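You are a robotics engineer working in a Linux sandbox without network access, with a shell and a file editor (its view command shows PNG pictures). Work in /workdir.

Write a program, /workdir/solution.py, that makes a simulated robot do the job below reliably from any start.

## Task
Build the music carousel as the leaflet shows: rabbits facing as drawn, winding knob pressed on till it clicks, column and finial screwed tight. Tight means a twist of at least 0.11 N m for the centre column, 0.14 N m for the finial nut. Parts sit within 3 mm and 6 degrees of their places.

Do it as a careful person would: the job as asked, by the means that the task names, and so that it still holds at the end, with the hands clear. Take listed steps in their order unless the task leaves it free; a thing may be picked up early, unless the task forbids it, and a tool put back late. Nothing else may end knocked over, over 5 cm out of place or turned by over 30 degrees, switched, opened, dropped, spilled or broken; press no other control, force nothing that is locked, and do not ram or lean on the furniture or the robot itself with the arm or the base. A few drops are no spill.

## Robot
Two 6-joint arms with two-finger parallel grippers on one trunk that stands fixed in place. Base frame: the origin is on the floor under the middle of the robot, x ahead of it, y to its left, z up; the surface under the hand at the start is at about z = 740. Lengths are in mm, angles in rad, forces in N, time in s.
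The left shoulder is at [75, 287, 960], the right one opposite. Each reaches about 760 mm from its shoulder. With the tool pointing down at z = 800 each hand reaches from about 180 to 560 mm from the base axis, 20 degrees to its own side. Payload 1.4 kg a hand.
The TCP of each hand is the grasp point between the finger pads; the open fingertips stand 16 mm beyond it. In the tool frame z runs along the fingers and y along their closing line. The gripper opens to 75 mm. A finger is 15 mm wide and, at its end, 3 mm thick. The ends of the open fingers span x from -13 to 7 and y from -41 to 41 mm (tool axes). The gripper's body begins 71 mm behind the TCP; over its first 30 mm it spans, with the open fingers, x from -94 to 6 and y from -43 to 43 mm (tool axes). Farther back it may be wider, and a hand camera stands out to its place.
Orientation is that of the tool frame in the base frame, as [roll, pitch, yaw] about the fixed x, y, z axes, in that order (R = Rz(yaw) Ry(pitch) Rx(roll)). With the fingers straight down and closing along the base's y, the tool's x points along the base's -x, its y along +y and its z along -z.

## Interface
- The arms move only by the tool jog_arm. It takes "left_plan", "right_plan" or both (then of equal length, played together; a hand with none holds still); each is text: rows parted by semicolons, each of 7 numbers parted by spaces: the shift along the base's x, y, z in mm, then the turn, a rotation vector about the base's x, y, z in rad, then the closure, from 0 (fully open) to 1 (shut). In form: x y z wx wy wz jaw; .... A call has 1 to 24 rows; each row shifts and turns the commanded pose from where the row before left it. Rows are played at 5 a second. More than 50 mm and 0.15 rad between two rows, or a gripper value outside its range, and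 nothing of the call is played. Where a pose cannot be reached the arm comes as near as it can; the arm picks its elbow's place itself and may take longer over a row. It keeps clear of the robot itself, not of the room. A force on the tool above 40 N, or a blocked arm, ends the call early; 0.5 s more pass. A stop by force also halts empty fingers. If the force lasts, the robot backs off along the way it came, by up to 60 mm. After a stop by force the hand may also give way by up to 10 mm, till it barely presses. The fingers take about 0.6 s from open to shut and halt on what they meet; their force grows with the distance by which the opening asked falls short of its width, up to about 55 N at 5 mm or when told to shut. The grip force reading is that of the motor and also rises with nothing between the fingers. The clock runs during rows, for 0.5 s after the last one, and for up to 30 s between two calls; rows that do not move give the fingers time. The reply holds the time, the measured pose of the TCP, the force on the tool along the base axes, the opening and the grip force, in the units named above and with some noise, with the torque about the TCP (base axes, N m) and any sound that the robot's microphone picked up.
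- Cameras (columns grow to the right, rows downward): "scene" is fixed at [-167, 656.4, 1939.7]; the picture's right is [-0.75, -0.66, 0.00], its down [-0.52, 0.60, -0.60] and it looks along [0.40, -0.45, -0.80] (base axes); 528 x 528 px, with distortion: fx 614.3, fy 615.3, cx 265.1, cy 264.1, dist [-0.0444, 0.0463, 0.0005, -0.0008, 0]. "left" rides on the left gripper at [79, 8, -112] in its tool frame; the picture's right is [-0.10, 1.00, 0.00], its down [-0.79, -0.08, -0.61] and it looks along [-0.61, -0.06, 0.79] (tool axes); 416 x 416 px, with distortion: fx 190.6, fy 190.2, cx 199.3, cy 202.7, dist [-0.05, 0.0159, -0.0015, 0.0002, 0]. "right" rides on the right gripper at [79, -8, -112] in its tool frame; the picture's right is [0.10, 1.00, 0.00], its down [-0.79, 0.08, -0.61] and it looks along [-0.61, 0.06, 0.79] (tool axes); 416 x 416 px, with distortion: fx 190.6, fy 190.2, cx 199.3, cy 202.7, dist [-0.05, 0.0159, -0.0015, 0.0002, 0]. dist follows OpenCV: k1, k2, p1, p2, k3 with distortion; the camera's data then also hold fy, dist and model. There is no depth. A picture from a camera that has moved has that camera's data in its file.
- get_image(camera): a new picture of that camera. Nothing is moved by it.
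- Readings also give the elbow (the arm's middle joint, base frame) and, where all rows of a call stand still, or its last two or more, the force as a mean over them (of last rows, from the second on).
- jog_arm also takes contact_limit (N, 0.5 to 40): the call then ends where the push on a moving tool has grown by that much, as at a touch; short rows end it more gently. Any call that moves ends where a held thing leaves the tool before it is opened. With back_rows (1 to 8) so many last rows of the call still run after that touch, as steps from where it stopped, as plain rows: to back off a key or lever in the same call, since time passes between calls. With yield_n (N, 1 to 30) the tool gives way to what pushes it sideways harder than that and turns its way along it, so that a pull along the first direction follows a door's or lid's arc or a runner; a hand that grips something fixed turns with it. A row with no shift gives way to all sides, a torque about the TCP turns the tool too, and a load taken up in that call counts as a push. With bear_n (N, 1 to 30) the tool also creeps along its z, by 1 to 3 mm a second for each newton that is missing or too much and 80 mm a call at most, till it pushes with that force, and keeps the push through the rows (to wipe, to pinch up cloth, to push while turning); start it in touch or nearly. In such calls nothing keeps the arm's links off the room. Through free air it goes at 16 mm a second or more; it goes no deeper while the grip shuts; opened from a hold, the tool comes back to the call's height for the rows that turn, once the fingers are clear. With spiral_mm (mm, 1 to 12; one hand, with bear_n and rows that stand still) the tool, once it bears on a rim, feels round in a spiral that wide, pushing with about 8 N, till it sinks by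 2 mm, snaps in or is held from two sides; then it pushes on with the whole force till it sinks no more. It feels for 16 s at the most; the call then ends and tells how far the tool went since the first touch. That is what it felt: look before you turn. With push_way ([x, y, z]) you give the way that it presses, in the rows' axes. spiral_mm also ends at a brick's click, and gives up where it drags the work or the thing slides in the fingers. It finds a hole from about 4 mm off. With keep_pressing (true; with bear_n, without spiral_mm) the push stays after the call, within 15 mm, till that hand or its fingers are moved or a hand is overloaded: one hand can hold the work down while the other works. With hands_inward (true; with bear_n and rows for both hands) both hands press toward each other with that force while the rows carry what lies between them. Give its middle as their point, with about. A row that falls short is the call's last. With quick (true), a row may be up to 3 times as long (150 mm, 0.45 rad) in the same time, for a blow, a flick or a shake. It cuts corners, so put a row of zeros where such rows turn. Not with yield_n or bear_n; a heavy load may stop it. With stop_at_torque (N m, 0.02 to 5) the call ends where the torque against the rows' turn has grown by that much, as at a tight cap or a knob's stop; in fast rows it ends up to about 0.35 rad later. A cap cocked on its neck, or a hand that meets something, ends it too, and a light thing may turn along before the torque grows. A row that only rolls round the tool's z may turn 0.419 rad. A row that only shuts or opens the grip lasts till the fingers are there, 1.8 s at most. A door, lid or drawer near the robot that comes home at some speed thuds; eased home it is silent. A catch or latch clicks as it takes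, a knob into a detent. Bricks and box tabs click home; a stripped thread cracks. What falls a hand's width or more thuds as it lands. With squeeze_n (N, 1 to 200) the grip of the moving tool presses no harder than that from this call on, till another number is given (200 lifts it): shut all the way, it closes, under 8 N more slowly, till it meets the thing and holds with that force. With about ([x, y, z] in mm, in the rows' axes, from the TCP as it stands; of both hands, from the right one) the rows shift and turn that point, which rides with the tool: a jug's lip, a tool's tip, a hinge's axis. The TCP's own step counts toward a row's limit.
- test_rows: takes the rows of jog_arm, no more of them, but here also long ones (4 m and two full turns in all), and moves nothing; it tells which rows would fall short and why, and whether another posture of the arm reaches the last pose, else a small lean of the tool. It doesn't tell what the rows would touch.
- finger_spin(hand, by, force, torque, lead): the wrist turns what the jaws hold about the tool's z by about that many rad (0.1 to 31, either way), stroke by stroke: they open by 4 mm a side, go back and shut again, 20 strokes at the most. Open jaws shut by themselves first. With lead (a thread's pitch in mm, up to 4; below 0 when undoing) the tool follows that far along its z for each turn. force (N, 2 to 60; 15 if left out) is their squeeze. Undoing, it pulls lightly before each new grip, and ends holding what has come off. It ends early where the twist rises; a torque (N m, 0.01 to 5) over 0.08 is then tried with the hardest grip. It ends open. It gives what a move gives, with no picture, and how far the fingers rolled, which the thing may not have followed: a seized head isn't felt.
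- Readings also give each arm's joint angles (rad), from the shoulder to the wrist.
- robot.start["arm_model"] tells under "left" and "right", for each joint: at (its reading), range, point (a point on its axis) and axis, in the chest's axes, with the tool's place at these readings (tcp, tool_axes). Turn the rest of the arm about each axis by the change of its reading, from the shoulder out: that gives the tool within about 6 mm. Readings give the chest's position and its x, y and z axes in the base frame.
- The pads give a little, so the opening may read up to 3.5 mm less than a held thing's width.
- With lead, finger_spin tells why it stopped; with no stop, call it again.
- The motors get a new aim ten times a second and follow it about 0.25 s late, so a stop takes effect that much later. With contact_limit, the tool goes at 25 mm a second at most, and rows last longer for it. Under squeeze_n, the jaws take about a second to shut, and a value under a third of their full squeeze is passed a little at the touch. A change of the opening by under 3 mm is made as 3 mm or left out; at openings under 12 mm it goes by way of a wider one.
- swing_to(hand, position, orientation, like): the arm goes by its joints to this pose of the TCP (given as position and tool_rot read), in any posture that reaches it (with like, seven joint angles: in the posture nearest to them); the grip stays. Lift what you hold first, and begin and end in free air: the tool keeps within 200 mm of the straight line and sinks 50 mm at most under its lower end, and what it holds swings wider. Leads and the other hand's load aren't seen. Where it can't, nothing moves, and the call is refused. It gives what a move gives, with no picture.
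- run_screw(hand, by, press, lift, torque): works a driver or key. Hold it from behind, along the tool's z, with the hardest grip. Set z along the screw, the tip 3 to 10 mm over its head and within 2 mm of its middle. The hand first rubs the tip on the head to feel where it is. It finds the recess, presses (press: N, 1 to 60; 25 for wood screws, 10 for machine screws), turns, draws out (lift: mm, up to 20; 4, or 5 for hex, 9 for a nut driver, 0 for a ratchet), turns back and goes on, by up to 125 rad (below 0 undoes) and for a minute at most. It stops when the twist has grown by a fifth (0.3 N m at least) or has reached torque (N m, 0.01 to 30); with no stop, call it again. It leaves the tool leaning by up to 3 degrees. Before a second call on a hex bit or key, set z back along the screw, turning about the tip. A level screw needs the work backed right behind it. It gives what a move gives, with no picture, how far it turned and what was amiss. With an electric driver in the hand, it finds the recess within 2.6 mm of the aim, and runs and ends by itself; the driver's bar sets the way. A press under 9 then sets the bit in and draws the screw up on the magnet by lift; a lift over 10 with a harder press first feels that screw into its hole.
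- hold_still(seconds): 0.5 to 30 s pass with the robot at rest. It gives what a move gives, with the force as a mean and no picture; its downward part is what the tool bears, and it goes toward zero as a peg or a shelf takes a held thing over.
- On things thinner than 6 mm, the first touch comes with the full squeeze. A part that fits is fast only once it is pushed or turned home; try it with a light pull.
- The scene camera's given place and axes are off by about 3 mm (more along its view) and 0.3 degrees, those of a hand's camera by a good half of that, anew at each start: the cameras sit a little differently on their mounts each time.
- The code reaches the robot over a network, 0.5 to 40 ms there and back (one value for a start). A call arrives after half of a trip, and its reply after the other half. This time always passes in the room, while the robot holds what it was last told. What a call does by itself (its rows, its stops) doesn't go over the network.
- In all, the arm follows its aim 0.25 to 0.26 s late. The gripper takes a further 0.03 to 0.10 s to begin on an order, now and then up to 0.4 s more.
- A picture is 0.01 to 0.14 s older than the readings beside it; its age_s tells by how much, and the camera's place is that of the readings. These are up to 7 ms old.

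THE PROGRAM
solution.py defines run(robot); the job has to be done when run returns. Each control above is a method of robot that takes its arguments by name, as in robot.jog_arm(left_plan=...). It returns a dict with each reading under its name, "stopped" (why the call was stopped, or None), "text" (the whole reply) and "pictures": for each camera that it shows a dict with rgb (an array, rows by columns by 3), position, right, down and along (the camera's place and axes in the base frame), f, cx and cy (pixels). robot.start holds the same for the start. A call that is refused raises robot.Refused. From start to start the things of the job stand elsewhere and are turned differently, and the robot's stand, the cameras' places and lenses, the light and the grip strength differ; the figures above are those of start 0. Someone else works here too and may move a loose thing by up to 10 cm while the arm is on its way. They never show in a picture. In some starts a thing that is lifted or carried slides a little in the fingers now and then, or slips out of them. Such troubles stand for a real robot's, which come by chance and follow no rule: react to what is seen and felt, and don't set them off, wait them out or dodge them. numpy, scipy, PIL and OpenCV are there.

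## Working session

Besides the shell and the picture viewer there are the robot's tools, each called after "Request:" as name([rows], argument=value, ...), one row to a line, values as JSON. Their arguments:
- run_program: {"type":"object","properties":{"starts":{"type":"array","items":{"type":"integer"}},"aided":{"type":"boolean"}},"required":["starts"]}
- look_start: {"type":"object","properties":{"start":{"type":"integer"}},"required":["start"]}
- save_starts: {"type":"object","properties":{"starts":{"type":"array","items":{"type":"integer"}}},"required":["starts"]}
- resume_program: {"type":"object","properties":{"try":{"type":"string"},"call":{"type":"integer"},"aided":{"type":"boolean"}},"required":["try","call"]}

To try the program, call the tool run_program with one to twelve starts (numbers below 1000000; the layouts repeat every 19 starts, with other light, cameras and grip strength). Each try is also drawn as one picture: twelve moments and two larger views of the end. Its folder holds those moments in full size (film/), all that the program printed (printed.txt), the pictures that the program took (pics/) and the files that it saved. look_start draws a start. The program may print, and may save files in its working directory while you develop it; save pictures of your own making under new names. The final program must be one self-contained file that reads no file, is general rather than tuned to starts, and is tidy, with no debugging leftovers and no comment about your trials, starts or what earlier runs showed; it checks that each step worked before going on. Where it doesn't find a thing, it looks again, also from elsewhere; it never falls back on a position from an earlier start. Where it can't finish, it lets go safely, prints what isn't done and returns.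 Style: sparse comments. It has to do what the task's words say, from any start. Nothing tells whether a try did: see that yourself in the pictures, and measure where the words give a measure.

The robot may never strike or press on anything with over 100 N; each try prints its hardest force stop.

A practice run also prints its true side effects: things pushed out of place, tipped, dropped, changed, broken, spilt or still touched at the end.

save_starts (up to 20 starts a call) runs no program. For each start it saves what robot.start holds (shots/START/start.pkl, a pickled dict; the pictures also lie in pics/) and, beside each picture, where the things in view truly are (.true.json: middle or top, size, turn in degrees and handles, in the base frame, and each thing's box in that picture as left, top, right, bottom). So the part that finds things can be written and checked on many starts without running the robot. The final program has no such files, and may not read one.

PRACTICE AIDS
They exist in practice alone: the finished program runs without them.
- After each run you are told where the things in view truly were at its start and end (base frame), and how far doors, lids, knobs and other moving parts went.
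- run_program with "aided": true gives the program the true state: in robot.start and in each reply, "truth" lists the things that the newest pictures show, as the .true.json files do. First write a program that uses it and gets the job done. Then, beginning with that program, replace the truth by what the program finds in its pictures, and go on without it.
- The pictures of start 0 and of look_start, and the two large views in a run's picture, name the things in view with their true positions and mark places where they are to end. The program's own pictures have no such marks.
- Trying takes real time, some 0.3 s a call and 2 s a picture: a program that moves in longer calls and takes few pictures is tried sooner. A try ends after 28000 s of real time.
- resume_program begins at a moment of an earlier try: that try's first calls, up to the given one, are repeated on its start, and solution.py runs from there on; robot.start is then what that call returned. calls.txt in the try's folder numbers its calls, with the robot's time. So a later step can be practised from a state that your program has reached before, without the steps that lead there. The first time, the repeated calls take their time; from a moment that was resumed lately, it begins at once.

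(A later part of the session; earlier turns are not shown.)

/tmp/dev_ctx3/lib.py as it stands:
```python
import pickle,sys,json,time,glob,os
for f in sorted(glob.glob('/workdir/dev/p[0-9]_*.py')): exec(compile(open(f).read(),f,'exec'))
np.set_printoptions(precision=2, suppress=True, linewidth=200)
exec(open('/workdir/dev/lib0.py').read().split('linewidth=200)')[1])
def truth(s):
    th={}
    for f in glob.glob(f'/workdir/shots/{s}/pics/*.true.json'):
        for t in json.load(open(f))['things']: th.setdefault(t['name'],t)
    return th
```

```bash
cd /workdir; cat dev/p5_world.py dev/p6_find.py; cat dev/devhook.py dev/build.py dev/L dev/tr.py
```

```text
# ---------------------------------------------------------------- where things are

def spread(xy, z=0.03, tilt=0.02, yaw=0.0):
    """Standard deviations of a pose, from millimetres and degrees."""
    return np.array([xy, xy, z, tilt * DEG, tilt * DEG, yaw * DEG])


class Thing:
    """A part or a camera. Its pose is held in the frame of what carries it."""
    ESTIMATES = ("parent", "local", "shown", "seen")

    def __init__(self, kind, parent, local, shape=None):
        self.kind, self.parent, self.local, self.shape = kind, parent, local, shape or SHAPES.get(kind)
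        self.index = np.arange(0)
        self.shown, self.seen = 0.0, 0.0

    def pose(self):
        return self.local if self.parent is None else self.parent.pose() @ self.local

    def shift(self, d):
        self.local = nudged(self.local, d)

    def rides_on(self, other):
        return self is other or isinstance(self.parent, Thing) and self.parent.rides_on(other)

    def twists(self, size):
        """The motion about the base's origin for a unit change of each estimated number."""
        M = np.zeros((6, size)) if self.parent is None else self.parent.twists(size)
        if len(self.index):
            R = np.eye(3) if self.parent is None else self.parent.pose()[:3, :3]
            M[:, self.index] = np.block([[R, np.cross(self.pose()[:3, 3], R.T).T], [np.zeros((3, 3)), R]])
        return M


class World:
    """One Kalman filter over the things, the cameras and the arms' errors, fed with edges."""

    def __init__(self):
        self.nodes, self.things, self.cov = [], [], np.zeros((0, 0))
        self.random = np.random.default_rng(0)

    def enrol(self, node, sigma):
        node.index = len(self.cov) + np.arange(len(sigma))
        self.cov = block_diag(self.cov, np.diag(np.square(sigma)))
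        self.nodes.append(node)
        if getattr(node, "shape", None):
            self.things.append(node)
        return node

    def loosen(self, thing, sigma, pivot=None):
        """Allows for a shift, and for a turn about a pivot given in the carrier's frame."""
        A = np.diag(sigma)
        if pivot is not None:
            A[:3, 3:] = np.cross(A[3:, 3:], thing.local[:3, 3] - pivot).T
        self.cov[np.ix_(thing.index, thing.index)] += A @ A.T

    def put(self, thing, parent, local, sigma, pivot=None):
        thing.parent, thing.local = parent, local
        self.cov[thing.index] = self.cov[:, thing.index] = 0
        self.loosen(thing, sigma, pivot)

    def evolve(self, node, keep, sigma):
        """Lets a node's numbers fade to a share of themselves and take on new noise."""
        self.cov[node.index] *= keep[:, None]
        self.cov[:, node.index] *= keep
        self.cov[node.index, node.index] += np.square(sigma)

    def shift(self, d):
        for node in self.nodes:
            if d[node.index].any():
                node.shift(d[node.index])

    def linearise(self, view, camera, things, wanted):
        """The edges to expect, and how their pixels move with the estimated numbers."""
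        eye, items = camera.pose(), [(t.shape, t.pose()) for t in things]
        e = Edges(view, eye, items, [things.index(t) for t in wanted])
        size = len(self.cov)
        J, own = np.zeros((len(e.uv), 2, size)), camera.twists(size)
        for k in np.unique(e.item):
            m = e.item == k
            P = apply(items[k][1], e.point[m])
            g = np.stack([view.project(apply(inv(eye), P + 0.01 * d)) - e.uv[m] for d in np.eye(3)], -1) / 0.01
            J[m] = np.concatenate([g, np.cross(P[:, None], g)], -1) @ (things[k].twists(size) - own)
        return e, J

    def search(self, view, e, J):
        """The likeliest change of the estimate, where it's too unsure for the edges to be matched at once."""
        values, vectors = np.linalg.eigh(self.cov)
        root = vectors * np.sqrt(np.maximum(values, 0))
        share = e.trust / np.sqrt(20 + np.bincount(e.item, e.trust)[e.item])
        chosen = self.random.choice(len(share), min(260, len(share)), False, share / share.sum())
        few, A = e.subset(chosen), (J[chosen] @ root).reshape(-1, len(root))
        _, sizes, ways = np.linalg.svd(A / np.sqrt(len(chosen)), full_matrices=False)
        count = min(8, (sizes > 0.8).sum())
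        if count == 0 or sizes[0] < 1.5:
            return np.zeros(len(root))
        sizes, ways = sizes[:count], ways[:count]
        A = A @ ways.T
        Z = self.random.normal(size=(int(min(6000, 100 * np.prod(1 + sizes[:3] / 2))), count)) * 1.3
        Z[0] = 0
        for pixels in (3.0, 2.0, 1.3, 0.8, 0.5, 0):
            merit = np.concatenate([few.score(view, few.uv + (z @ A.T).reshape(len(z), -1, 2)).sum(1)
                                    for z in np.array_split(Z, len(Z) // 300 + 1)]) - 0.5 * (Z ** 2).sum(1)
            best = Z[np.argsort(-merit)[:16]]
            Z = np.vstack([best, np.repeat(best, 25, 0)
                           + self.random.normal(size=(25 * len(best), count)) * np.minimum(pixels / sizes, 0.7)])
        return root @ ways.T @ best[0]

    def observe(self, view, camera, wanted, screens=()):
        """Fits the estimate to a picture, and notes for each thing how much of it showed and matched."""
        things = self.things + list(screens)
        for thing in wanted:
            thing.shown = thing.seen = 0.0
        e, J = self.linearise(view, camera, things, wanted)
        if e.trust.sum() < 5:
            return
        moved = self.search(view, e, J)
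        self.shift(moved)
        belief = np.ones(len(things))
        for reach in (4.0, 3.0, 2.0):
            e, J = self.linearise(view, camera, things, wanted)
            offset, weight = e.match(view, e.uv, reach)
            J = np.einsum("ni,nik->nk", e.normal, J)
            active = np.nonzero(np.abs(J).sum(0) > 1e-6)[0]
            J, P = J[:, active], self.cov[:, active]
            counted = weight * belief[e.item] / (1 + np.bincount(e.item, weight)[e.item] / 60) / 0.5 ** 2
            miss = offset
            for _ in range(5):
                w = counted / (1 + (miss / (0.3 * reach)) ** 2)
                H = J.T @ (J * w[:, None])
                gain = P @ np.linalg.inv(np.eye(len(active)) + H @ P[active])
                total = gain @ (J.T @ (w * (offset + J @ moved[active])))
                miss = offset - J @ (total - moved)[active]
            self.shift(total - moved)
            moved = total
            shown = np.bincount(e.item, e.trust, len(things))
            seen = np.bincount(e.item, weight * (np.abs(miss) < 1.1), len(things)) / (shown + 1e-6)
            belief = np.clip((seen - 0.12) / 0.2, 0, 1)
        self.cov = self.cov - gain @ H @ P.T
        self.cov = (self.cov + self.cov.T) / 2
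        for thing, a, b in zip(things, shown, seen):
            if thing in wanted:
                thing.shown, thing.seen = a, b

    def family(self, body):
        return [thing for thing in self.things if thing.rides_on(body)]

    def matched(self, body):
        """How much edge of a thing and its load the last picture should have shown, and how much it did."""
        return np.array([(t.shown, t.shown * t.seen) for t in self.family(body)]).sum(0)

    def save(self):
        return self.cov.copy(), [{name: getattr(node, name) for name in node.ESTIMATES} for node in self.nodes]

    def restore(self, saved):
        self.cov = saved[0].copy()
        for node, values in zip(self.nodes, saved[1]):
            vars(node).update(values)

    def recheck(self, view, camera, screens, body, sigma, gain, pivot=None):
        """Tries whether a thing has moved by about sigma, and keeps that if gain times as much of it then fits."""
        saved, before, was = self.save(), self.matched(body)[1], body.local
        self.loosen(body, sigma, pivot)
        self.observe(view, camera, self.family(body), screens)
        shown, seen = self.matched(body)
        better = seen > max(gain * before + 2, 0.35 * shown)
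        log("  moved" if better else "  stays", body.kind, before, seen, shown, gap(body.local, was) * [1, 1, 1, 57, 57, 57])
        if not better:
            self.restore(saved)
        return better

    def clearance(self, P, skip=()):
        """How near the points come to the table or to a thing."""
        least = P[:, 2].min() - TABLE
        for thing in self.things:
            if thing not in skip:
                Q = apply(inv(thing.pose()), P)
                middle, radius = thing.shape.ball
                Q = Q[np.linalg.norm(Q - middle, axis=1) < radius + min(least, 40)]
                if len(Q):
                    least = min(least, thing.shape.distance(Q).min())
        return least


# ---------------------------------------------------------------- finding things

CELL = 4.0
GRID = np.stack(np.meshgrid(np.arange(100, 860, CELL), np.arange(-1050, 1050, CELL), indexing="ij"), -1)


def tints(rgb):
    """Log red and log blue against green, and log brightness."""
    c = np.log(np.asarray(rgb, np.float32) + 6)
    return np.stack([c[..., 0] - c[..., 1], c[..., 2] - c[..., 1], c.mean(-1)], -1)


def materials(t):
    """How much each pixel looks like the table, a tray, the deck and the case."""
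    kinds = ((PINE, (0.07, 0.1, 0.5)), (BLUE, (0.1, 0.13, 0.7)), (GREEN, (0.15, 0.2, 0.6)),
             (np.multiply(WALNUT, 0.8), (0.13, 0.2, 0.5)))
    return [np.exp(-0.5 * (((t - tints(c)) / width) ** 2).sum(-1) ** 2 / 4).astype(np.float32) for c, width in kinds]


def table_map(view, camera, height):
    """The materials that a picture shows over the grid, at a height above the table."""
    P = apply(inv(camera), np.dstack([GRID, np.full(GRID.shape[:2], TABLE + height)]))
    uv = view.project(P)
    shown = view.inside(uv, 1) & (P[..., 2] > 0.6 * np.hypot(P[..., 0], P[..., 1]))
    t = tints(sample(view.rgb, uv))
    wood = shown & (GRID[..., 0] > 210) & (t[..., 0] - t[..., 1] > 0.33) & (t[..., 2] > np.median(t[shown, 2]) - 0.3)
    if wood.sum() < 200:
        return np.zeros((4, *shown.shape), np.float32)
    return np.array(materials(t - np.median(t[wood], 0) + tints(PINE))) * shown


def table_ends(cameras):
    """How far to each side the table is seen to reach. Beyond that there may be a wall."""
    shown = np.max([table_map(view, camera, 0).sum(0) for view, camera in cameras], 0)
    near = (GRID[:, 0, 0] > 220) & (GRID[:, 0, 0] < 560)
    ys = np.r_[0, GRID[0, :, 1][(shown[near] > 0.8).mean(0) > 0.3]]
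    return {"left": ys.max(), "right": -ys.min()}


def locate(family, cameras):
    """The pose at which the case or a tray, with its load, best fits the pictures."""
    items = [(t.shape, at(z=TABLE) @ inv(family[0].pose()) @ t.pose()) for t in family]
    kinds = [t.kind for t in family]
    height, half = (8, 60) if kinds[0] != "case" else (45 if "deck" in kinds else 20, 34)
    maps = np.mean([table_map(view, camera, height) for view, camera in cameras], 0)
    u = np.arange(-half, half + 1) * CELL
    X, Y = np.meshgrid(u, u, indexing="ij")
    rays = unit(np.c_[X.ravel(), Y.ravel(), np.full(X.size, -5000.0)])
    _, colour, who = trace(items, at(z=TABLE + 5000), rays)
    body = (who >= 0).reshape(X.shape).astype(np.uint8)
    near = cv2.dilate(body, np.ones((9, 9))) > 0
    drawn = np.array(materials(tints(colour).reshape(*X.shape, 3))) * near
    stencils = (2 * drawn - drawn.sum(0)).astype(np.float32)
    best = (-np.inf, None)
    for yaw in np.arange(-140, -39, 3.0):
        turn = cv2.getRotationMatrix2D((half, half), yaw, 1)
        fit = sum(cv2.matchTemplate(m, cv2.warpAffine(s, turn, X.shape), cv2.TM_CCORR) for m, s in zip(maps, stencils))
        i, j = np.unravel_index(fit.argmax(), fit.shape)
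        if fit[i, j] > best[0]:
            best = fit[i, j], at(*GRID[i + half, j + half], TABLE, yaw * DEG)
    return best[1]


class Comparison:
    """A picture held against how the known things would look without one of them."""
    WIDTH = np.array([0.14, 0.2, 0.5])

    def __init__(self, view, camera, things, part):
        self.view, self.camera, self.shape = view, camera, part.shape
        self.items = [(t.shape, t.pose()) for t in things if t is not part]
        self.uv = np.stack(np.meshgrid(*(np.arange(1, n - 1, 2.0) for n in view.size)), -1)
        self.rays = view.rays(self.uv.reshape(-1, 2))
        self.far, colour, _ = trace(self.items, camera, self.rays)
        self.hits = apply(camera, self.rays * self.far[:, None])
        self.valid = (self.far < 700) & (self.hits[:, 0] > 205) & (colour.sum(1) > 150)
        self.tints = tints(sample(view.rgb, self.uv).reshape(-1, 3))
        self.tints -= np.median((self.tints - tints(colour))[self.valid], 0)
        self.unlike = self.distance(slice(None), colour)

    def distance(self, pixels, colour):
        return np.linalg.norm((self.tints[pixels] - tints(colour)) / self.WIDTH, axis=1)

    def evidence(self, T):
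        """From -1 to 1 for each pixel that the part would cover at T: whether it looks like the part."""
        middle, radius = self.shape.ball
        o = apply(inv(self.camera) @ T, middle)
        i = np.nonzero(o @ o - (self.rays @ o) ** 2 < radius ** 2)[0]
        far, colour, who = trace([(self.shape, T)], self.camera, self.rays[i])
        shown = (who == 0) & (far < self.far[i])
        i, colour = i[shown], colour[shown]
        return np.clip(self.unlike[i] - self.distance(i, colour), -1, 1)

    def patches(self):
        """For each unexplained patch in the part's colours: the ray to it, the height behind it and its area."""
        colours = {tuple(c[6:]) for c in self.shape.cones} | {tuple(c) for _, c in self.shape.hulls}
        like = np.min([self.distance(slice(None), np.multiply(c, 0.85)) for c in colours], 0)
        mask = (self.valid & (like < 2.2) & (self.unlike > like + 0.8)).reshape(self.uv.shape[:2]).astype(np.uint8)
        count, labels = cv2.connectedComponents(cv2.morphologyEx(mask, cv2.MORPH_OPEN, np.ones((2, 2))))
        for k in range(1, count):
            i = np.nonzero(labels.ravel() == k)[0]
            area = ((2 * self.far[i] / self.view.f[0]) ** 2 * self.rays[i, 2] ** 3).sum()
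            yield self.camera[:3, :3] @ unit(self.rays[i].mean(0)), np.percentile(self.hits[i, 2], 40), area

    def resting(self, ray, floor):
        """The pose, standing, lying or upside down, in which the part best explains a patch."""
        eye, (middle, radius) = self.camera[:3, 3], self.shape.ball
        P, best = self.shape.edges(np.array([0, 0, 500.0]), 3)[0], []
        for lean, handicap in ((0, 1), (0.5, 0.95), (-0.5, 0.95), (1, 0.85)):
            for yaw in np.arange(0, 360, 15) * DEG:
                R = rot([0, 0, yaw]) @ rot([lean * np.pi, 0, 0])
                centre = eye + ray * (floor - ((P - middle) @ R[2]).min() - eye[2]) / ray[2]
                T = pose(R, centre - R @ middle)
                best.append((self.evidence(T).sum(), handicap, T))
        results = []
        for score, handicap, T in sorted(best, key=lambda b: -b[0] * b[1])[:8]:
            for step in radius * np.array([0.3, 0.15, 0.15, 0.07]):
                tries = [nudged(T, sign * step * np.eye(6)[k] / (radius if k == 5 else 1))
                         for k in (0, 1, 5) for sign in (-1, 1)]
                score, T = max([(score, T)] + [(self.evidence(U).sum(), U) for U in tries], key=lambda b: b[0])
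            results.append((score * handicap, T))
        return max(results, key=lambda b: b[0])[1]


# ================= dev only
import pickle, time, sys, os, traceback
np.set_printoptions(precision=2, suppress=True, linewidth=220)
CFG = @CFG@
class Rec:
    def __init__(s, r):
        s.r, s.start, s.n, s.f, s.t0, s.t = r, r.start, CFG.get('call', 0), open('calls.pkl', 'wb'), time.time(), 0
        s.Refused = r.Refused
        pickle.dump((0, 'start', {}, r.start, None), s.f)
    def __getattr__(s, name):
        if name.startswith('__'): raise AttributeError(name)
        def call(**kw):
            s.n += 1
            rep = getattr(s.r, name)(**kw)
            s.t = rep.get('time_s', s.t)
            slim = dict(rep)
            if slim.get('pictures'):
                slim['pictures'] = {k: dict(p, rgb=cv2.imencode('.png', np.asarray(p['rgb'], np.uint8))[1]) for k, p in rep['pictures'].items()}
            cmd = {a.hand: (a.command, a.lead) for a in JOB[0].arms} if JOB else None
            pickle.dump((s.n, name, kw, slim, cmd), s.f); s.f.flush()
            odd = [l for l in rep['text'].split('\n') if l and not l.startswith(('left_', 'right_', 'chest', 'time_s')) and 'joints allow' not in l]
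            if name != 'get_image' and (rep.get('stopped') or odd): log('>>', name, rep.get('stopped'), odd)
            return rep
        return call
JOB, REC, LOGF = [], [], open('log.txt', 'w')
def log(*a):
    print('[%d %.0fs]' % (REC[0].n, REC[0].t), *[round(float(x), 2) if isinstance(x, (float, np.floating)) else x for x in a], flush=True, file=LOGF)
def state():
    j = JOB[0]
    return dict(things=[(t.kind, t.pose(), t.seen, t.shown) for t in j.world.things],
                arms={a.hand: dict(q=a.q, errors=a.errors, play=a.play, cam=a.camera.pose(), tool=a.pose(), mount=a.camera.local, opening=a.opening) for a in j.arms})
_observe = World.observe
OBS = []
def _obs(self, view, camera, wanted, screens=()):
    before = camera.pose(); t0 = time.time()
    r = _observe(self, view, camera, wanted, screens)
    if JOB:
        if not OBS: OBS.append(open('obs.pkl', 'wb'))
        pickle.dump((REC[0].n, getattr(camera.parent, 'hand', 'scene'), before, camera.pose(), state(), time.time() - t0), OBS[0]); OBS[0].flush()
    return r
World.observe = _obs
class Pk(pickle.Pickler):
    def persistent_id(s, o):
        if isinstance(o, Rec): return 'rec'
        if isinstance(o, type) and o.__name__ in ('Job', 'Arm', 'World', 'Thing', 'Shape', 'View'): return o.__name__
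        for k, v in SHAPES.items():
            if o is v: return 'shape:' + k
class Un(pickle.Unpickler):
    def persistent_load(s, p): return REC[0] if p == 'rec' else SHAPES[p[6:]] if p.startswith('shape:') else globals()[p]
def checkpoint(k):
    with open('ck%02d_%d.pkl' % (k, REC[0].n), 'wb') as f: Pk(f).dump(JOB[0])
def run(robot):
    REC.append(Rec(robot))
    try:
        if 'ck' in CFG:
            job = Un(open(CFG['ck'], 'rb')).load(); JOB.append(job)
        else:
            job = Job(REC[0]); JOB.append(job); job.survey()
        if CFG.get('pre'): exec(CFG['pre'], dict(globals(), job=job))
        for k, (step, args) in enumerate(job.steps()):
            if k < CFG.get('first', 0): continue
            if k > CFG.get('last', 99): break
            checkpoint(k); log('==== step', k, step.__name__, getattr(args[0], 'kind', '') if args else '', 'real %.0f' % (time.time() - REC[0].t0))
            step(*args)
        checkpoint(k + (k <= CFG.get('last', 99)))
        if CFG.get('extra'): exec(CFG['extra'], dict(globals(), job=job)); checkpoint(99)
    except Exception:
        traceback.print_exc(file=sys.stdout); log(traceback.format_exc())
        if JOB:
            checkpoint(98)
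            for c in ('scene', 'left', 'right'): REC[0].get_image(camera=c)
    log('end real %.0f' % (time.time() - REC[0].t0))
# build.py [last=K] [from=RUN:STEP] [extra=file] | final
import sys,glob,re
a=dict(x.split('=',1) if '=' in x else (x,1) for x in sys.argv[1:]); cfg={}
src=''.join(open(f).read() for f in sorted(glob.glob('/workdir/dev/p[0-9]_*.py')))
if 'last' in a: cfg['last']=int(a['last'])
if 'extra' in a: cfg['extra']=open(a['extra']).read()
if 'pre' in a: cfg['pre']=open(a['pre']).read()
if 'from' in a:
    r,k=a['from'].split(':'); f=glob.glob('/workdir/runs/%s*/ck%02d_*.pkl'%(r,int(k)))[0]
    cfg.update(ck=f,first=int(k),call=int(f[:-4].split('_')[-1])); print('resume',f.split('/')[-2],'call',cfg['call'])
if 'call' in a: cfg['call']=int(a['call'])
if 'first' in a: cfg['first']=int(a['first'])
if 'final' in a:
    import ast
    drop=set()
    for n in ast.walk(ast.parse(src)):
        if isinstance(n,ast.Expr) and isinstance(n.value,ast.Call) and getattr(n.value.func,'id','')=='log': drop|=set(range(n.lineno,n.end_lineno+1))
    src=''.join(l for i,l in enumerate(src.splitlines(True),1) if i not in drop)
else: src+=open('/workdir/dev/devhook.py').read().replace('@CFG@',repr(cfg))
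compile(src,'s','exec'); open('/workdir/solution.py','w').write(src)
#!/bin/bash
# L RUN [grep args]: log without settle lines
d=$(ls -d /workdir/runs/$1* | head -1); shift
grep -v settle $d/log.txt | grep "${@:-.}" | cut -c1-200
# tr.py RUN word a-b : truth against the estimate for things whose name holds the word
__name__='x'
exec(open('/workdir/dev/show.py').read())
d=rundir(sys.argv[1]); words=sys.argv[2].split(','); a,b=map(int,sys.argv[3].split('-'))
obs={o[0]:o for o in stream(d+'/obs.pkl') if a<=o[0]<=b}
for c in stream(d+'/calls.pkl'):
    if c[0] in obs and c[3].get('truth'):
        tr=c[3]['truth']; tr=tr['things'] if isinstance(tr,dict) else tr
        for w in words:
            for t in tr:
                if w.replace('_',' ') in t['name']:
                    E=[(k,T,s) for k,T,s,_ in obs[c[0]][4]['things'] if w.replace('_',' ') in k]
                    k,T,s=min(E,key=lambda e:norm(apply(e[1],SHAPES[e[0]].ball[0])-t['centre']))
                    print(c[0],t['name'],np.round(t['centre']).astype(int),'yaw',t.get('yaw'),'tilt',t.get('tilt'),'| est-true',apply(T,SHAPES[k].ball[0])-t['centre'],'yaw %.1f tilt %.1f seen %.2f'%(yaw_of(T)/DEG,lean(T)/DEG,s))
```

```bash
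cd /workdir; for s in 1 8 3 7; do echo "=== $s"; dev/L 023_start$s | awk '/small gear/{f=1} f' | cut -c1-200 | head -50; done
```

```text
=== 1
[78 125s] ==== step 3 mount small gear real 147
[78 125s] choose small gear 0.28 ('left', 'tilt', np.float64(7.016709298534876e-15), [array([0.11, 0.69, 1.79, 0.66, 0.  , 0.35]), array([-0.72,  0.77,  1.55,  0.82,  0.  , -0.67])])
[80 131s] seen small gear 0.78 97.64 0.94
[85 136s] align [ 0.64 -0.02  1.79]
[86 138s] grip 14.7 15.8 [-0.65  0.16 -1.29 -0.   -0.    0.  ]
[88 140s]   moved small gear 34.78 51.6 94.0 [ 2.56  0.3  -3.2  -0.26  0.12 -0.31]
[88 140s] held 0.55 94.0 [ 2.41  0.36 -4.44 -0.39 -0.25 -0.34] 14.7
[90 145s]   stays small gear 61.22 68.86 102.87 [ 0.93 -0.2  -1.43  0.06  0.43 -0.16]
[90 145s] held 0.61 100.87 [ 2.8   0.22 -5.14  0.03 -0.15 -0.29] 14.7
[94 149s]   stays small gear 64.2 60.3 96.81 [ 0.22 -0.02 -0.39 -0.03  0.1  -0.02]
[94 149s] align [1.3  0.16 0.45]
[96 151s]   stays small gear 61.78 60.47 94.9 [-0.   -0.06 -0.07 -0.02 -0.06 -0.05]
[96 151s] align [1.16 0.13 0.26]
[100 155s]   stays small gear 61.52 63.06 99.61 [ 0.05 -0.06 -0.11  0.06  0.17 -0.05]
[100 155s] align [ 0.42  0.38 -0.3 ]
[101 158s] entered [-2.34  0.67  4.2 ] level 14
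[103 160s]   stays small gear 51.57 53.75 85.34 [-0.37 -0.35  0.53  0.43  0.28 -0.29]
[103 160s] down [-2.5   0.31  4.4 ] 0.57
[108 164s]   stays small gear 61.89 55.02 95.21 [ 0.01 -0.32  0.04  0.21  0.28 -0.3 ]
[108 164s] align [ 2.49 -0.32  0.5 ]
[112 168s]   stays small gear 62.83 60.82 96.58 [ 0.07 -0.25 -0.06  0.12  0.43 -0.25]
[112 168s] align [ 2.59 -0.31 -0.68]
[116 172s]   stays small gear 64.14 61.19 96.04 [ 0.26 -0.21 -0.3   0.16  0.3  -0.21]
[116 172s] align [ 2.62 -0.34 -0.75]
[117 175s] entered [-2.2   0.85  4.37] level 6.4
[118 179s] jiggled [-2.1   0.73  4.23]
[119 179s]   stays small gear 52.6 54.6 91.11 [-0.47 -0.4   0.61  0.42  0.04 -0.4 ]
[119 179s] down [-2.4   0.32  4.61] 0.56
[124 184s] poor case 834.75 216.56
[124 184s]   moved case 216.56 607.53 789.03 [ 5.67  0.71  0.    0.    0.   -1.53]
[124 184s]   stays small gear 52.77 54.04 97.41 [ 0.28 -0.05 -0.42 -0.19  0.23 -0.06]
[124 184s] align [ 4.19 -0.1   0.81]
[128 188s]   stays small gear 64.45 60.34 95.4 [-0.65 -0.25  1.02  0.01  0.08 -0.33]
[128 188s] align [ 2.67 -0.33 -0.92]
[132 192s]   stays small gear 60.17 58.67 94.98 [-0.57 -0.25  0.88  0.04  0.19 -0.33]
[132 192s] align [ 2.81 -0.35 -0.73]
[133 196s] entered [0.67 0.11 4.64] level 6.61
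[134 199s] jiggled [0.84 0.13 4.44]
[135 199s] poor case 817.76 339.35
[135 199s]   moved case 339.35 584.64 805.87 [ 1.86 -0.11 -0.01  0.01  0.   -0.52]
[135 199s]   stays small gear 43.26 54.84 93.1 [ 0.11  0.05  1.09 -0.62 -0.3   0.03]
[135 199s] down [-1.51  0.11  4.82] 0.45
[140 204s] poor case 840.46 167.77
[140 204s]   moved case 167.77 602.76 790.35 [ 5.7  -0.49 -0.   -0.01 -0.   -1.14]
[140 204s]   stays small gear 63.57 59.97 97.3 [ 0.12  0.19 -0.08 -0.44  0.02  0.31]
[140 204s] align [1.03 0.01 0.38]
[144 209s]   stays small gear 59.42 59.69 100.07 [ 0.3   0.13 -0.31 -0.31 -0.07  0.23]
[144 209s] align [ 0.93  0.03 -1.55]
[148 213s]   stays small gear 64.65 64.69 97.52 [ 0.16  0.11 -0.12  0.01  0.12  0.23]
[148 213s] align [ 0.99 -0.02  1.01]
=== 8
[61 89s] ==== step 3 mount small gear real 101
[61 89s] choose small gear 0.19 ('right', 'tilt', np.float64(7.016709298534874e-15), [array([0.71, 0.85, 1.48, 0.8 , 0.  , 0.43]), array([ 0.04,  0.7 ,  1.66,  0.77,  0.  , -0.49])])
[63 94s] seen small gear 0.81 98.23 0.95
[67 98s] align [-0.84  0.14 -0.7 ]
[68 100s] grip 14.8 15.8 [ 0.77  0.48  1.19 -0.01  0.    0.  ]
[70 101s]   moved small gear 47.82 68.52 94.08 [ 2.36 -0.04 -3.59 -0.15 -0.22  0.01]
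[70 101s] held 0.73 94.08 [ 3.44  0.04 -2.47 -0.26 -0.32 -0.01] 14.8
[72 106s]   stays small gear 60.14 60.4 84.5 [-0.09 -0.12 -0.05  0.07 -0.31 -0.15]
[72 106s] held 0.72 83.59 [ 3.46 -0.   -2.67 -0.32 -0.49 -0.01] 14.8
[76 110s]   stays small gear 72.89 73.96 93.33 [ 0.49 -0.08 -0.78 -0.28  0.26 -0.16]
[76 110s] align [-0.64 -0.35 -0.55]
[77 113s] entered [ 0.96  0.29 18.  ] level 14
[78 117s] jiggled [ 0.87 -1.13 17.86]
[79 117s]   stays small gear 69.02 64.11 85.74 [-0.74 -0.2   0.85  0.42 -0.56 -0.19]
[79 117s] down [ 0.85  0.14 18.3 ] 0.75
[84 121s]   stays small gear 67.54 63.71 87.67 [-0.33 -0.18  0.43  0.34 -0.22 -0.19]
[84 121s] align [-0.89 -0.15 -0.55]
[88 124s]   stays small gear 68.85 68.54 89.98 [-0.08 -0.13  0.07  0.23  0.05 -0.15]
[88 124s] align [-0.85 -0.09 -0.59]
[89 127s] entered [ 3.78  1.65 14.88] level 14
[90 131s] jiggled [ 4.15  1.41 14.77]
[91 131s]   moved small gear 23.58 73.53 111.05 [ 5.09 -0.19 -3.26  0.02 16.38  0.55]
[91 131s] down [-0.39 -0.86 18.32] 0.66
[96 137s]   stays small gear 69.42 76.21 109.3 [ 0.1  -0.15  0.33  0.17  1.98 -0.52]
[96 137s] align [1.41 1.99 0.04]
[100 141s]   stays small gear 70.79 69.4 112.27 [ 1.07  0.09 -1.2   0.5   2.42 -0.63]
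[100 141s] align [-1.22  1.51  0.23]
[104 144s]   stays small gear 74.24 74.56 108.66 [ 0.32  0.15 -0.59  0.14  1.    0.12]
[104 144s] align [-1.28  1.52 -0.08]
[105 147s] entered [ 4.26 -0.38 16.89] level 14
[106 151s] jiggled [ 9.07  0.63 16.59]
[107 151s]   stays small gear 83.09 88.28 120.61 [ 1.16 -0.08 -0.76  0.05  4.64 -0.1 ]
[107 151s] down [ 9.27  0.74 17.17] 0.69
[112 155s]   stays small gear 91.67 96.96 122.32 [ 0.33 -0.17 -0.09  0.16  1.91 -0.61]
[112 155s] align [-10.22  -1.18   0.58]
[116 159s]   stays small gear 86.48 88.6 119.54 [-0.23 -0.21  0.7   0.21  1.05 -0.83]
[116 159s] align [-6.38 -0.73  0.18]
[120 163s]   stays small gear 81.06 85.81 112.74 [ 0.64 -0.06 -0.53  0.24  1.73 -0.5 ]
[120 163s] align [-1.08 -0.38  0.54]
[121 166s] entered [-3.21  0.19 13.8 ] level 14
[122 169s] jiggled [-2.39 -0.41 14.16]
[123 169s]   stays small gear 78.3 81.1 112.38 [ 0.43 -0.05 -0.42 -0.06  1.26 -0.03]
[123 169s] down [ 0.01  0.18 16.48] 0.72
[128 173s]   stays small gear 85.67 86.94 112.5 [ 0.64  0.01 -0.75  0.16  1.21 -0.21]
[128 173s] align [-0.06  1.4   0.39]
[132 177s]   stays small gear 86.71 89.04 113.34 [ 0.64 -0.02 -0.8   0.27  1.09 -0.44]
[132 177s] align [0.16 1.55 0.23]
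[136 180s]   stays small gear 85.0 88.17 115.54 [-0.02 -0.14  0.18  0.17  0.36 -0.59]
[136 180s] align [0.45 1.57 0.22]
[137 183s] entered [-1.01 -0.06 13.93] level 14
=== 3
[79 126s] ==== step 3 mount small gear real 141
[79 126s] choose small gear 0.18 ('left', 'tilt', np.float64(7.016709298534876e-15), [array([-0.06,  0.65,  1.87,  0.62, -0.  ,  0.08]), array([-0.75,  0.81,  1.48,  0.86,  0.  , -0.59])])
[81 132s] seen small gear 0.87 97.64 0.96
[84 135s] align [-0.33  0.17  0.46]
[85 137s] grip 14.6 15.8 [ 0.3   0.23  0.04 -0.01 -0.    0.  ]
[87 138s]   moved small gear 26.67 49.32 97.73 [ 3.28  0.24 -4.96 -0.42  0.8  -0.08]
[87 138s] held 0.5 97.73 [ 4.01  0.24 -4.95 -0.43  0.58 -0.08] 14.6
[89 143s]   stays small gear 60.83 64.31 107.06 [ 0.91 -0.03 -1.38  0.12 -0.33 -0.08]
[89 143s] held 0.59 103.94 [ 4.78  0.2  -6.13 -0.2   0.53 -0.1 ] 14.6
[93 147s]   stays small gear 65.73 67.38 102.16 [ 0.36 -0.11 -0.64  0.22  0.26 -0.21]
[93 147s] align [ 3.07 -0.79  2.36]
[97 151s]   stays small gear 64.91 66.83 102.92 [ 0.3  -0.1  -0.38  0.14 -0.17 -0.21]
[97 151s] align [ 3.15 -0.82  1.7 ]
[101 155s]   stays small gear 62.85 62.39 107.72 [ 0.72 -0.09 -0.89  0.24  0.87 -0.18]
[101 155s] align [-11.38   5.45  -4.56]
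[102 160s] entered [13.94 -9.79 17.67] level 14
[103 163s] jiggled [13.23 -9.88 17.21]
[104 163s]   moved small gear 29.38 59.34 124.59 [ 3.62  0.07 -0.48 -0.17  1.47  0.17]
[104 163s] down [11.25 -8.48 17.93] 0.48
[109 169s]   stays small gear 59.71 56.16 122.98 [ 0.05  0.06 -0.78 -0.46  2.4   0.22]
[109 169s] align [-5.38  3.46 -0.31]
[113 173s]   stays small gear 61.03 53.68 122.78 [ 0.13  0.08 -0.24  0.4   0.46  0.24]
[113 173s] align [-2.95  2.21 -0.51]
[117 177s]   stays small gear 53.02 58.11 121.73 [ 0.19  0.   -0.46  0.01  0.34  0.01]
[117 177s] align [-1.05  1.19 -0.87]
[118 180s] entered [ 0.92 -1.26 18.64] level 14
[119 184s] jiggled [ 0.55 -1.79 18.77]
[120 184s]   stays small gear 54.24 55.78 121.71 [ 0.33 -0.09 -0.54  0.12  0.58 -0.26]
[120 184s] down [ 0.63 -1.04 18.9 ] 0.44
[125 188s]   stays small gear 54.46 54.98 119.28 [-0.16 -0.11 -0.01  0.31  0.96 -0.39]
[125 188s] align [ 0.7   0.79 -0.9 ]
[127 190s]   stays small gear 58.73 64.68 112.49 [-0.72 -0.06 -1.45 -0.19  8.03  0.09]
[127 190s] align [ 0.83  0.64 -0.94]
[131 194s]   stays small gear 53.24 49.73 122.15 [-0.15 -0.01 -0.47 -0.02  2.17 -0.02]
[131 194s] align [ 0.96  0.68 -0.97]
[132 198s] entered [ 1.32 -1.8  18.45] level 14
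[133 201s] jiggled [ 1.24 -1.61 18.32]
[134 201s]   stays small gear 56.66 55.51 121.14 [-0.27 -0.11  0.27  0.1   0.16 -0.33]
[134 201s] down [ 0.46 -0.97 18.72] 0.46
[139 206s]   stays small gear 58.27 58.06 120.67 [ 0.08  0.06 -0.17  0.22  0.4   0.17]
[139 206s] align [-1.6   1.11 -0.72]
[142 209s]   stays small gear 56.02 55.3 120.34 [-0.05  0.01 -0.04  0.15  0.67  0.03]
[142 209s] align [-1.54  1.12 -0.57]
[146 213s]   stays small gear 58.56 54.55 118.69 [ 0.61  0.15 -1.39 -0.1   2.53  0.51]
[146 213s] align [-1.56  1.22 -0.87]
[147 216s] entered [ 0.62 -1.48 17.88] level 14
[148 220s] jiggled [ 0.93 -1.78 17.87]
[149 220s]   stays small gear 52.4 56.86 114.29 [-1.01 -0.43  1.32 -0.28  0.45 -1.3 ]
[149 220s] down [ 0.65 -1.15 18.36] 0.43
[154 225s]   stays small gear 53.77 52.44 116.31 [-0.67 -0.26  0.94 -0.3   0.17 -0.77]
=== 7
[66 114s] ==== step 3 mount small gear real 127
[66 114s] choose small gear 0.31 ('left', 'tilt', np.float64(7.016709298534876e-15), [array([-0.01,  0.69,  1.8 ,  0.66,  0.  ,  0.29]), array([-0.74,  0.73,  1.61,  0.8 ,  0.  , -0.73])])
[68 120s] seen small gear 0.74 100.96 0.94
[71 123s] align [ 0.91 -0.08  0.78]
[72 125s] grip 14.7 15.8 [-0.92  0.2  -0.28 -0.   -0.    0.  ]
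[74 126s]   moved small gear 32.24 48.04 100.91 [ 0.91  0.11 -3.07 -0.27 -6.67 -0.1 ]
[74 126s] held 0.48 100.91 [-0.18  0.37 -3.69 -0.49 -7.07 -0.33] 14.7
[76 131s]   moved small gear 55.26 77.19 101.7 [ 1.98 -0.25 -3.24  0.73  3.6   0.08]
[76 131s] held 0.76 101.7 [ 2.55 -0.01 -8.87  0.37 -0.13 -0.14] 14.7
[80 136s]   stays small gear 65.88 63.29 101.24 [ 0.07 -0.1   0.    0.61  0.16 -0.1 ]
[80 136s] align [ 1.87 -0.83 -2.85]
[84 139s]   stays small gear 64.02 60.67 100.24 [ 0.09 -0.05 -0.07 -0.06  0.45 -0.04]
[84 139s] align [ 0.88  0.44 -2.78]
[88 143s]   stays small gear 55.98 57.28 100.53 [ 0.07 -0.03 -0.08 -0.27  0.27 -0.02]
[88 143s] align [ 0.83  0.61 -2.77]
[89 146s] entered [-0.7  -0.59 20.13] level 14
[90 150s] jiggled [-1.85 -1.93 20.02]
[91 150s]   stays small gear 62.57 63.36 101.06 [ 0.04 -0.05 -0.05  0.1   0.3  -0.05]
[91 150s] down [-0.7  -0.9  20.67] 0.61
[96 154s]   stays small gear 61.05 61.25 102.18 [ 0.06 -0.03 -0.05  0.04  0.17 -0.03]
[96 154s] align [ 0.64  1.04 -2.75]
[100 158s]   stays small gear 61.16 60.79 100.89 [ 0.09  0.02 -0.12 -0.42  0.14  0.03]
[100 158s] align [ 0.68  1.14 -2.87]
[104 161s]   stays small gear 57.47 57.82 101.39 [ 0.11 -0.   -0.17 -0.29  0.23  0.02]
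[104 161s] align [ 0.61  1.2  -3.04]
[105 165s] entered [-1.69  0.01 16.57] level 14
[106 168s] jiggled [-2.36 -0.86 16.52]
[107 168s] poor case 801.17 290.95
[107 168s]   stays case 290.95 316.34 800.23 [-0.54  0.4  -0.04 -0.01  0.   -0.15]
[107 168s] poor top tray 397.08 45.01
[107 168s]   moved top tray 45.01 236.21 416.92 [-7.28  7.58 -0.02 -0.    0.01 -0.57]
[107 168s]   stays small gear 54.59 54.64 101.0 [ 0.07 -0.   -0.1  -0.28  0.17  0.  ]
[107 168s] down [-0.39 -0.75 18.18] 0.54
[110 172s]   stays small gear 57.0 57.57 100.52 [ 0.01  0.    0.02 -0.29  0.06 -0.  ]
[110 172s] align [ 1.44  1.23 -1.68]
[114 176s]   stays small gear 56.59 57.97 101.65 [-0.03 -0.03  0.07 -0.28 -0.15 -0.03]
[114 176s] align [ 1.43  1.55 -2.31]
[117 180s] >> jog_arm stopped in row 2 (left hand): the force on the tool passed its limit at 40 N (the readings are from after the stop); the commanded pose is now the measured one ['stops so far: 1,
[117 180s] Traceback (most recent call last):
  File "solution.py", line 1523, in run
    step(*args)
    ~~~~^^^^^^^
  File "solution.py", line 1356, in mount
    self.insert(arm, seat, entry, down)
    ~~~~~~~~~~~^^^^^^^^^^^^^^^^^^^^^^^^
  File "solution.py", line 1296, in insert
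    self.align(arm, lambda: goal(level + 4, *aim), point, 0.9)
    ~~~~~~~~~~^^^^^^^^^^^^^^^^^^^^^^^^^^^^^^^^^^^^^^^^^^^^^^^^
  File "solution.py", line 1085, in align
    ~~~~~~~~~~~^^^^^^^^^^^^^^^^^^^^^^^^^^^^^^^^
```

```bash
cd /workdir; cat dev/show.py; cat dev/p3_view.py; python dev/tr.py 023_start8 small_gear 60-80; python dev/show.py 023_start8 3 2 1 63 67 70 76
```

```text
# show.py RUN scale cols crop(0/1) n n n-m ... : pictures with the fitted model drawn in
exec(open('/workdir/dev/lib.py').read())
def stream(f):
    with open(f,'rb') as h:
        while True:
            try: yield pickle.load(h)
            except Exception: return
def rundir(r): return sorted(glob.glob('/workdir/runs/%s*'%r))[0]
def picture(p): return p if np.ndim(p['rgb'])==3 else dict(p,rgb=cv2.imdecode(p['rgb'],1))
def gripper(hand,a):
    s=SIDE[hand]; return [(finger_shape(k,k!=s),a['tool']@at(0,k*a['opening']/2)) for k in (-1,1)]+[(palm_shape(s),a['tool'])]
if __name__=='__main__':
    d=rundir(sys.argv[1]); sc=float(sys.argv[2]); cols=int(sys.argv[3]); crop=int(sys.argv[4]); want=set()
    for x in sys.argv[5:]: want|=set(range(int(x.split('-')[0]),int(x.split('-')[-1])+1))
    calls={c[0]:c for c in stream(d+'/calls.pkl') if c[0] in want}; obs={o[0]:o for o in stream(d+'/obs.pkl') if o[0] in want}; ims=[]
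    for n in sorted(obs):
        _,hand,before,cam,st,dt=obs[n]; v=View(picture(calls[n][3]['pictures'][hand]))
        items=[(SHAPES[k],T) for k,T,_,_ in st['things']]; m=len(items)
        if hand!='scene': items+=gripper(hand,st['arms'][hand])
        e=Edges(v,cam,items,range(m),3); off,w=e.match(v,e.uv,2)
        if os.environ.get('RAW'): e=e.subset(np.arange(0)); w=off=np.zeros(0)
        a=overlay(v,e,w=w*(np.abs(off)<1.1),sc=sc,flip=hand!='scene')
        if hand=='scene': a=cv2.resize(a,(int(416*sc),)*2)
        if crop: a=a[int(160*sc):int(360*sc),int(115*sc):int(315*sc)].copy() if hand!='left' else a[int(160*sc):int(360*sc),int(100*sc):int(300*sc)].copy()
        cv2.putText(a,str(n),(4,16),0,0.55,(0,255,255),2); ims.append(a)
    cv2.imwrite('/workdir/v/a.png',tile(ims,cols)); print(sorted(obs))
# ---------------------------------------------------------------- pictures

OPPONENT = np.array([[1 / 3, 1 / 3, 1 / 3], [1.5, -1.5, 0], [0.7, 0.7, -1.4]])
UNKNOWN = -2


def sample(image, uv):
    flat = np.asarray(uv, np.float32).reshape(-1, 2)
    padded = np.resize(flat, (len(flat) // 1024 + 1, 1024, 2))
    got = cv2.remap(image, padded, None, cv2.INTER_LINEAR, borderMode=cv2.BORDER_REPLICATE)
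    return got.reshape(-1, 3)[:len(flat)].reshape(*np.shape(uv)[:-1], 3)


class View:
    """A picture with its lens and its colour gradients."""

    def __init__(self, picture, smooth=0.7):
        self.rgb = np.asarray(picture["rgb"], np.float32)
        self.size = np.array(self.rgb.shape[1::-1])
        self.f = np.array([picture["f"], picture.get("fy", picture["f"])])
        self.c = np.array([picture["cx"], picture["cy"]])
        self.dist = np.array(picture.get("dist", np.zeros(5)), float)
        u, _, vt = np.linalg.svd(np.array([picture[k] for k in ("right", "down", "along")], float).T)
        self.given = pose(u @ vt, picture["position"])
        self.mean = cv2.GaussianBlur(self.rgb, (0, 0), 2.5) + 14
        self.fine, self.wide = self.gradients(smooth), self.gradients(1.6)

    def gradients(self, sigma):
        soft = cv2.GaussianBlur(self.rgb, (0, 0), sigma)
        return [cv2.Scharr(soft, cv2.CV_32F, dx, 1 - dx, scale=1 / 32) for dx in (1, 0)]

    def project(self, P):
        """Pixels of points in the camera's frame."""
        x, y = np.moveaxis(np.clip(P[..., :2] / np.maximum(P[..., 2:], 1e-3), -1.8, 1.8), -1, 0)
        k1, k2, p1, p2, k3 = self.dist
        r2 = x * x + y * y
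        s = 1 + r2 * (k1 + r2 * (k2 + r2 * k3))
        return self.c + self.f * np.stack([x * s + 2 * p1 * x * y + p2 * (r2 + 2 * x * x),
                                           y * s + 2 * p2 * x * y + p1 * (r2 + 2 * y * y)], -1)

    def rays(self, uv):
        P = np.c_[(uv - self.c) / self.f, np.ones(len(uv))]
        for _ in range(6):
            P[:, :2] += (uv - self.project(P)) / self.f
        return unit(P)

    def inside(self, uv, margin=4):
        return np.all((uv > margin) & (uv < self.size - 1 - margin), -1)

    def across(self, gradients, uv, e):
        """How well the colour step at uv, across each edge of e, agrees with the expected one."""
        g = sample(gradients[0], uv) * e.normal[:, :1] + sample(gradients[1], uv) * e.normal[:, 1:]
        return (g / sample(self.mean, e.uv if gradients is self.fine else uv)) @ OPPONENT.T


def trace(items, camera, D):
    """Distance, shaded colour and item index for rays D (camera's frame); items are (shape, pose) pairs."""
    eye, D = camera[:3, 3], D @ camera[:3, :3].T
    far = np.where(D[:, 2] < -0.02, (TABLE - eye[2]) / np.minimum(D[:, 2], -0.02), 1e5)
    colour, up = np.tile(np.array(PINE, float), (len(D), 1)), np.ones(len(D))
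    who = np.full(len(D), -1)
    for k, (shape, T) in enumerate(items):
        middle, radius = shape.ball
        o = apply(T, middle) - eye
        i = np.nonzero(o @ o - np.maximum(D @ o, 0) ** 2 < radius ** 2)[0]
        if len(i):
            t, N, C = shape.cast(apply(inv(T), eye), D[i] @ T[:3, :3])
            near = t < far[i] + 0.01
            i = i[near]
            far[i], colour[i], up[i], who[i] = t[near], C[near], N[near] @ T[2, :3], k
    return far, colour * (0.66 + 0.34 * up[:, None]), who


class Edges:
    """The edge points of the wanted items that a camera should see, with the colour step across each."""

    def __init__(self, view, camera, items, wanted, spacing=2.5):
        parts = []
        for k in wanted:
            shape, T = items[k]
            eye = apply(inv(T), camera[:3, 3])
            step = spacing * max(norm(eye - shape.ball[0]), 100) / view.f[0]
            P, tangent = shape.edges(eye, step)
            C = inv(camera) @ T
            parts.append(np.c_[np.full(len(P), k), np.arange(len(P)), np.full(len(P), step), P, apply(C, P),
                               apply(C, P + 0.1 * tangent)])
        A = np.vstack(parts)
        A = A[(A[:, 8] > 20) & view.inside(view.project(A[:, 6:9]))]
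        uv = view.project(A[:, 6:9])
        along = view.project(A[:, 9:12]) - uv
        distance = np.linalg.norm(A[:, 6:9], axis=1)
        normal = unit(along)[:, ::-1] * [1, -1]
        offsets = np.array([0.25, 1.0, -1.0, 3.0, -3.0, -0.25])[:, None, None]
        far, colour, who = trace(items, camera, view.rays((uv + offsets * normal).reshape(-1, 2)))
        far, colour, who = far.reshape(6, -1), colour.reshape(6, -1, 3), who.reshape(6, -1)
        step = (colour[1] - colour[2]) / ((colour[1] + colour[2]) / 2 + 14) @ OPPONENT.T
        size = np.linalg.norm(step, axis=1)
        own = who == A[:, 0]
        covered = ((far < distance - 4) & ~own & (who >= 0)).any(0)
        keep = (np.maximum(far[0], far[5]) > distance - 1) & ~covered & (size > 0.15) & (own[1] | own[2])
        keep &= np.linalg.norm(along, axis=1) > 0.03 * view.f[0] / distance
        rival = sum(np.linalg.norm((colour[a] - colour[b]) / (colour[a] + 14) @ OPPONENT.T, axis=1)
                    for a, b in ((1, 3), (2, 4)))
        self.item, self.index, self.step = A[keep, 0].astype(int), A[keep, 1].astype(int), A[keep, 2]
        self.point, self.uv, self.normal = A[keep, 3:6], uv[keep], normal[keep]
        self.way, self.size = unit(step[keep]), size[keep]
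        self.trust = (np.minimum(size / 0.6, 1) / (1 + 1.5 * rival / np.maximum(size, 0.1)))[keep]

    def subset(self, chosen):
        few = copy(self)
        few.__dict__ = {name: value[chosen] for name, value in vars(self).items()}
        return few

    def agreement(self, g):
        along = (g * self.way).sum(-1)
        return along - 0.4 * np.sqrt(np.maximum((g * g).sum(-1) - along ** 2, 0))

    def score(self, view, uv):
        """From 0 to 1 for each point: whether its edge shows at uv."""
        s = self.agreement(view.across(view.wide, uv, self))
        return np.clip(s / (0.03 + 0.09 * self.size), -0.3, 1) * view.inside(uv, 1)

    def match(self, view, uv, reach):
        """The offset along each normal from uv to the edge in the picture, and its weight."""
        d = np.arange(-reach - 0.5, reach + 0.6, 0.5)
        g = view.across(view.fine, uv + d[:, None, None] * self.normal, self)
        s, a = self.agreement(g), (g * self.way).sum(-1)
        peak = (a[1:-1] >= a[:-2]) & (a[1:-1] > a[2:])
        merit = peak * np.maximum(s[1:-1], 0) * np.exp(-0.7 * (d[1:-1, None] / reach) ** 2)
        k, i = merit.argmax(0) + 1, np.arange(len(uv))
        curve = np.minimum(a[k - 1, i] - 2 * a[k, i] + a[k + 1, i], -1e-9)
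        offset = d[k] + np.clip(0.25 * (a[k - 1, i] - a[k + 1, i]) / curve, -0.3, 0.3)
        strength = np.clip((s[k, i] - 0.012) / (0.02 + 0.08 * self.size), 0, 1)
        return offset, self.trust * strength * (merit[k - 1, i] > 0)


61 small gear [346 -24 752] yaw -89.0 tilt 0 | est-true [ 5.22 -3.65  0.56] yaw -89.1 tilt 0.0 seen 0.00
63 small gear [346 -24 752] yaw -89.0 tilt 0 | est-true [ 5.41 -3.59  0.58] yaw -89.1 tilt 0.0 seen 0.81
67 small gear [346 -24 752] yaw -89.0 tilt 0 | est-true [ 5.18 -3.6   0.58] yaw -89.1 tilt 0.0 seen 0.72
70 small gear [345 -25 771] yaw -89.0 tilt 0 | est-true [ 2.67 -4.45  3.82] yaw -89.0 tilt 0.5 seen 0.73
72 small gear [ 426 -296  805] yaw -74.0 tilt 1 | est-true [ 2.75 -7.22  4.63] yaw -74.4 tilt 1.1 seen 0.71
76 small gear [ 427 -297  788] yaw -74.0 tilt 0 | est-true [ 1.81 -7.97  4.71] yaw -74.5 tilt 0.7 seen 0.79
79 small gear [ 427 -297  787] yaw -74.0 tilt 1 | est-true [ 2.6  -7.83  3.83] yaw -74.5 tilt 1.1 seen 0.75
[63, 67, 70, 76]
```

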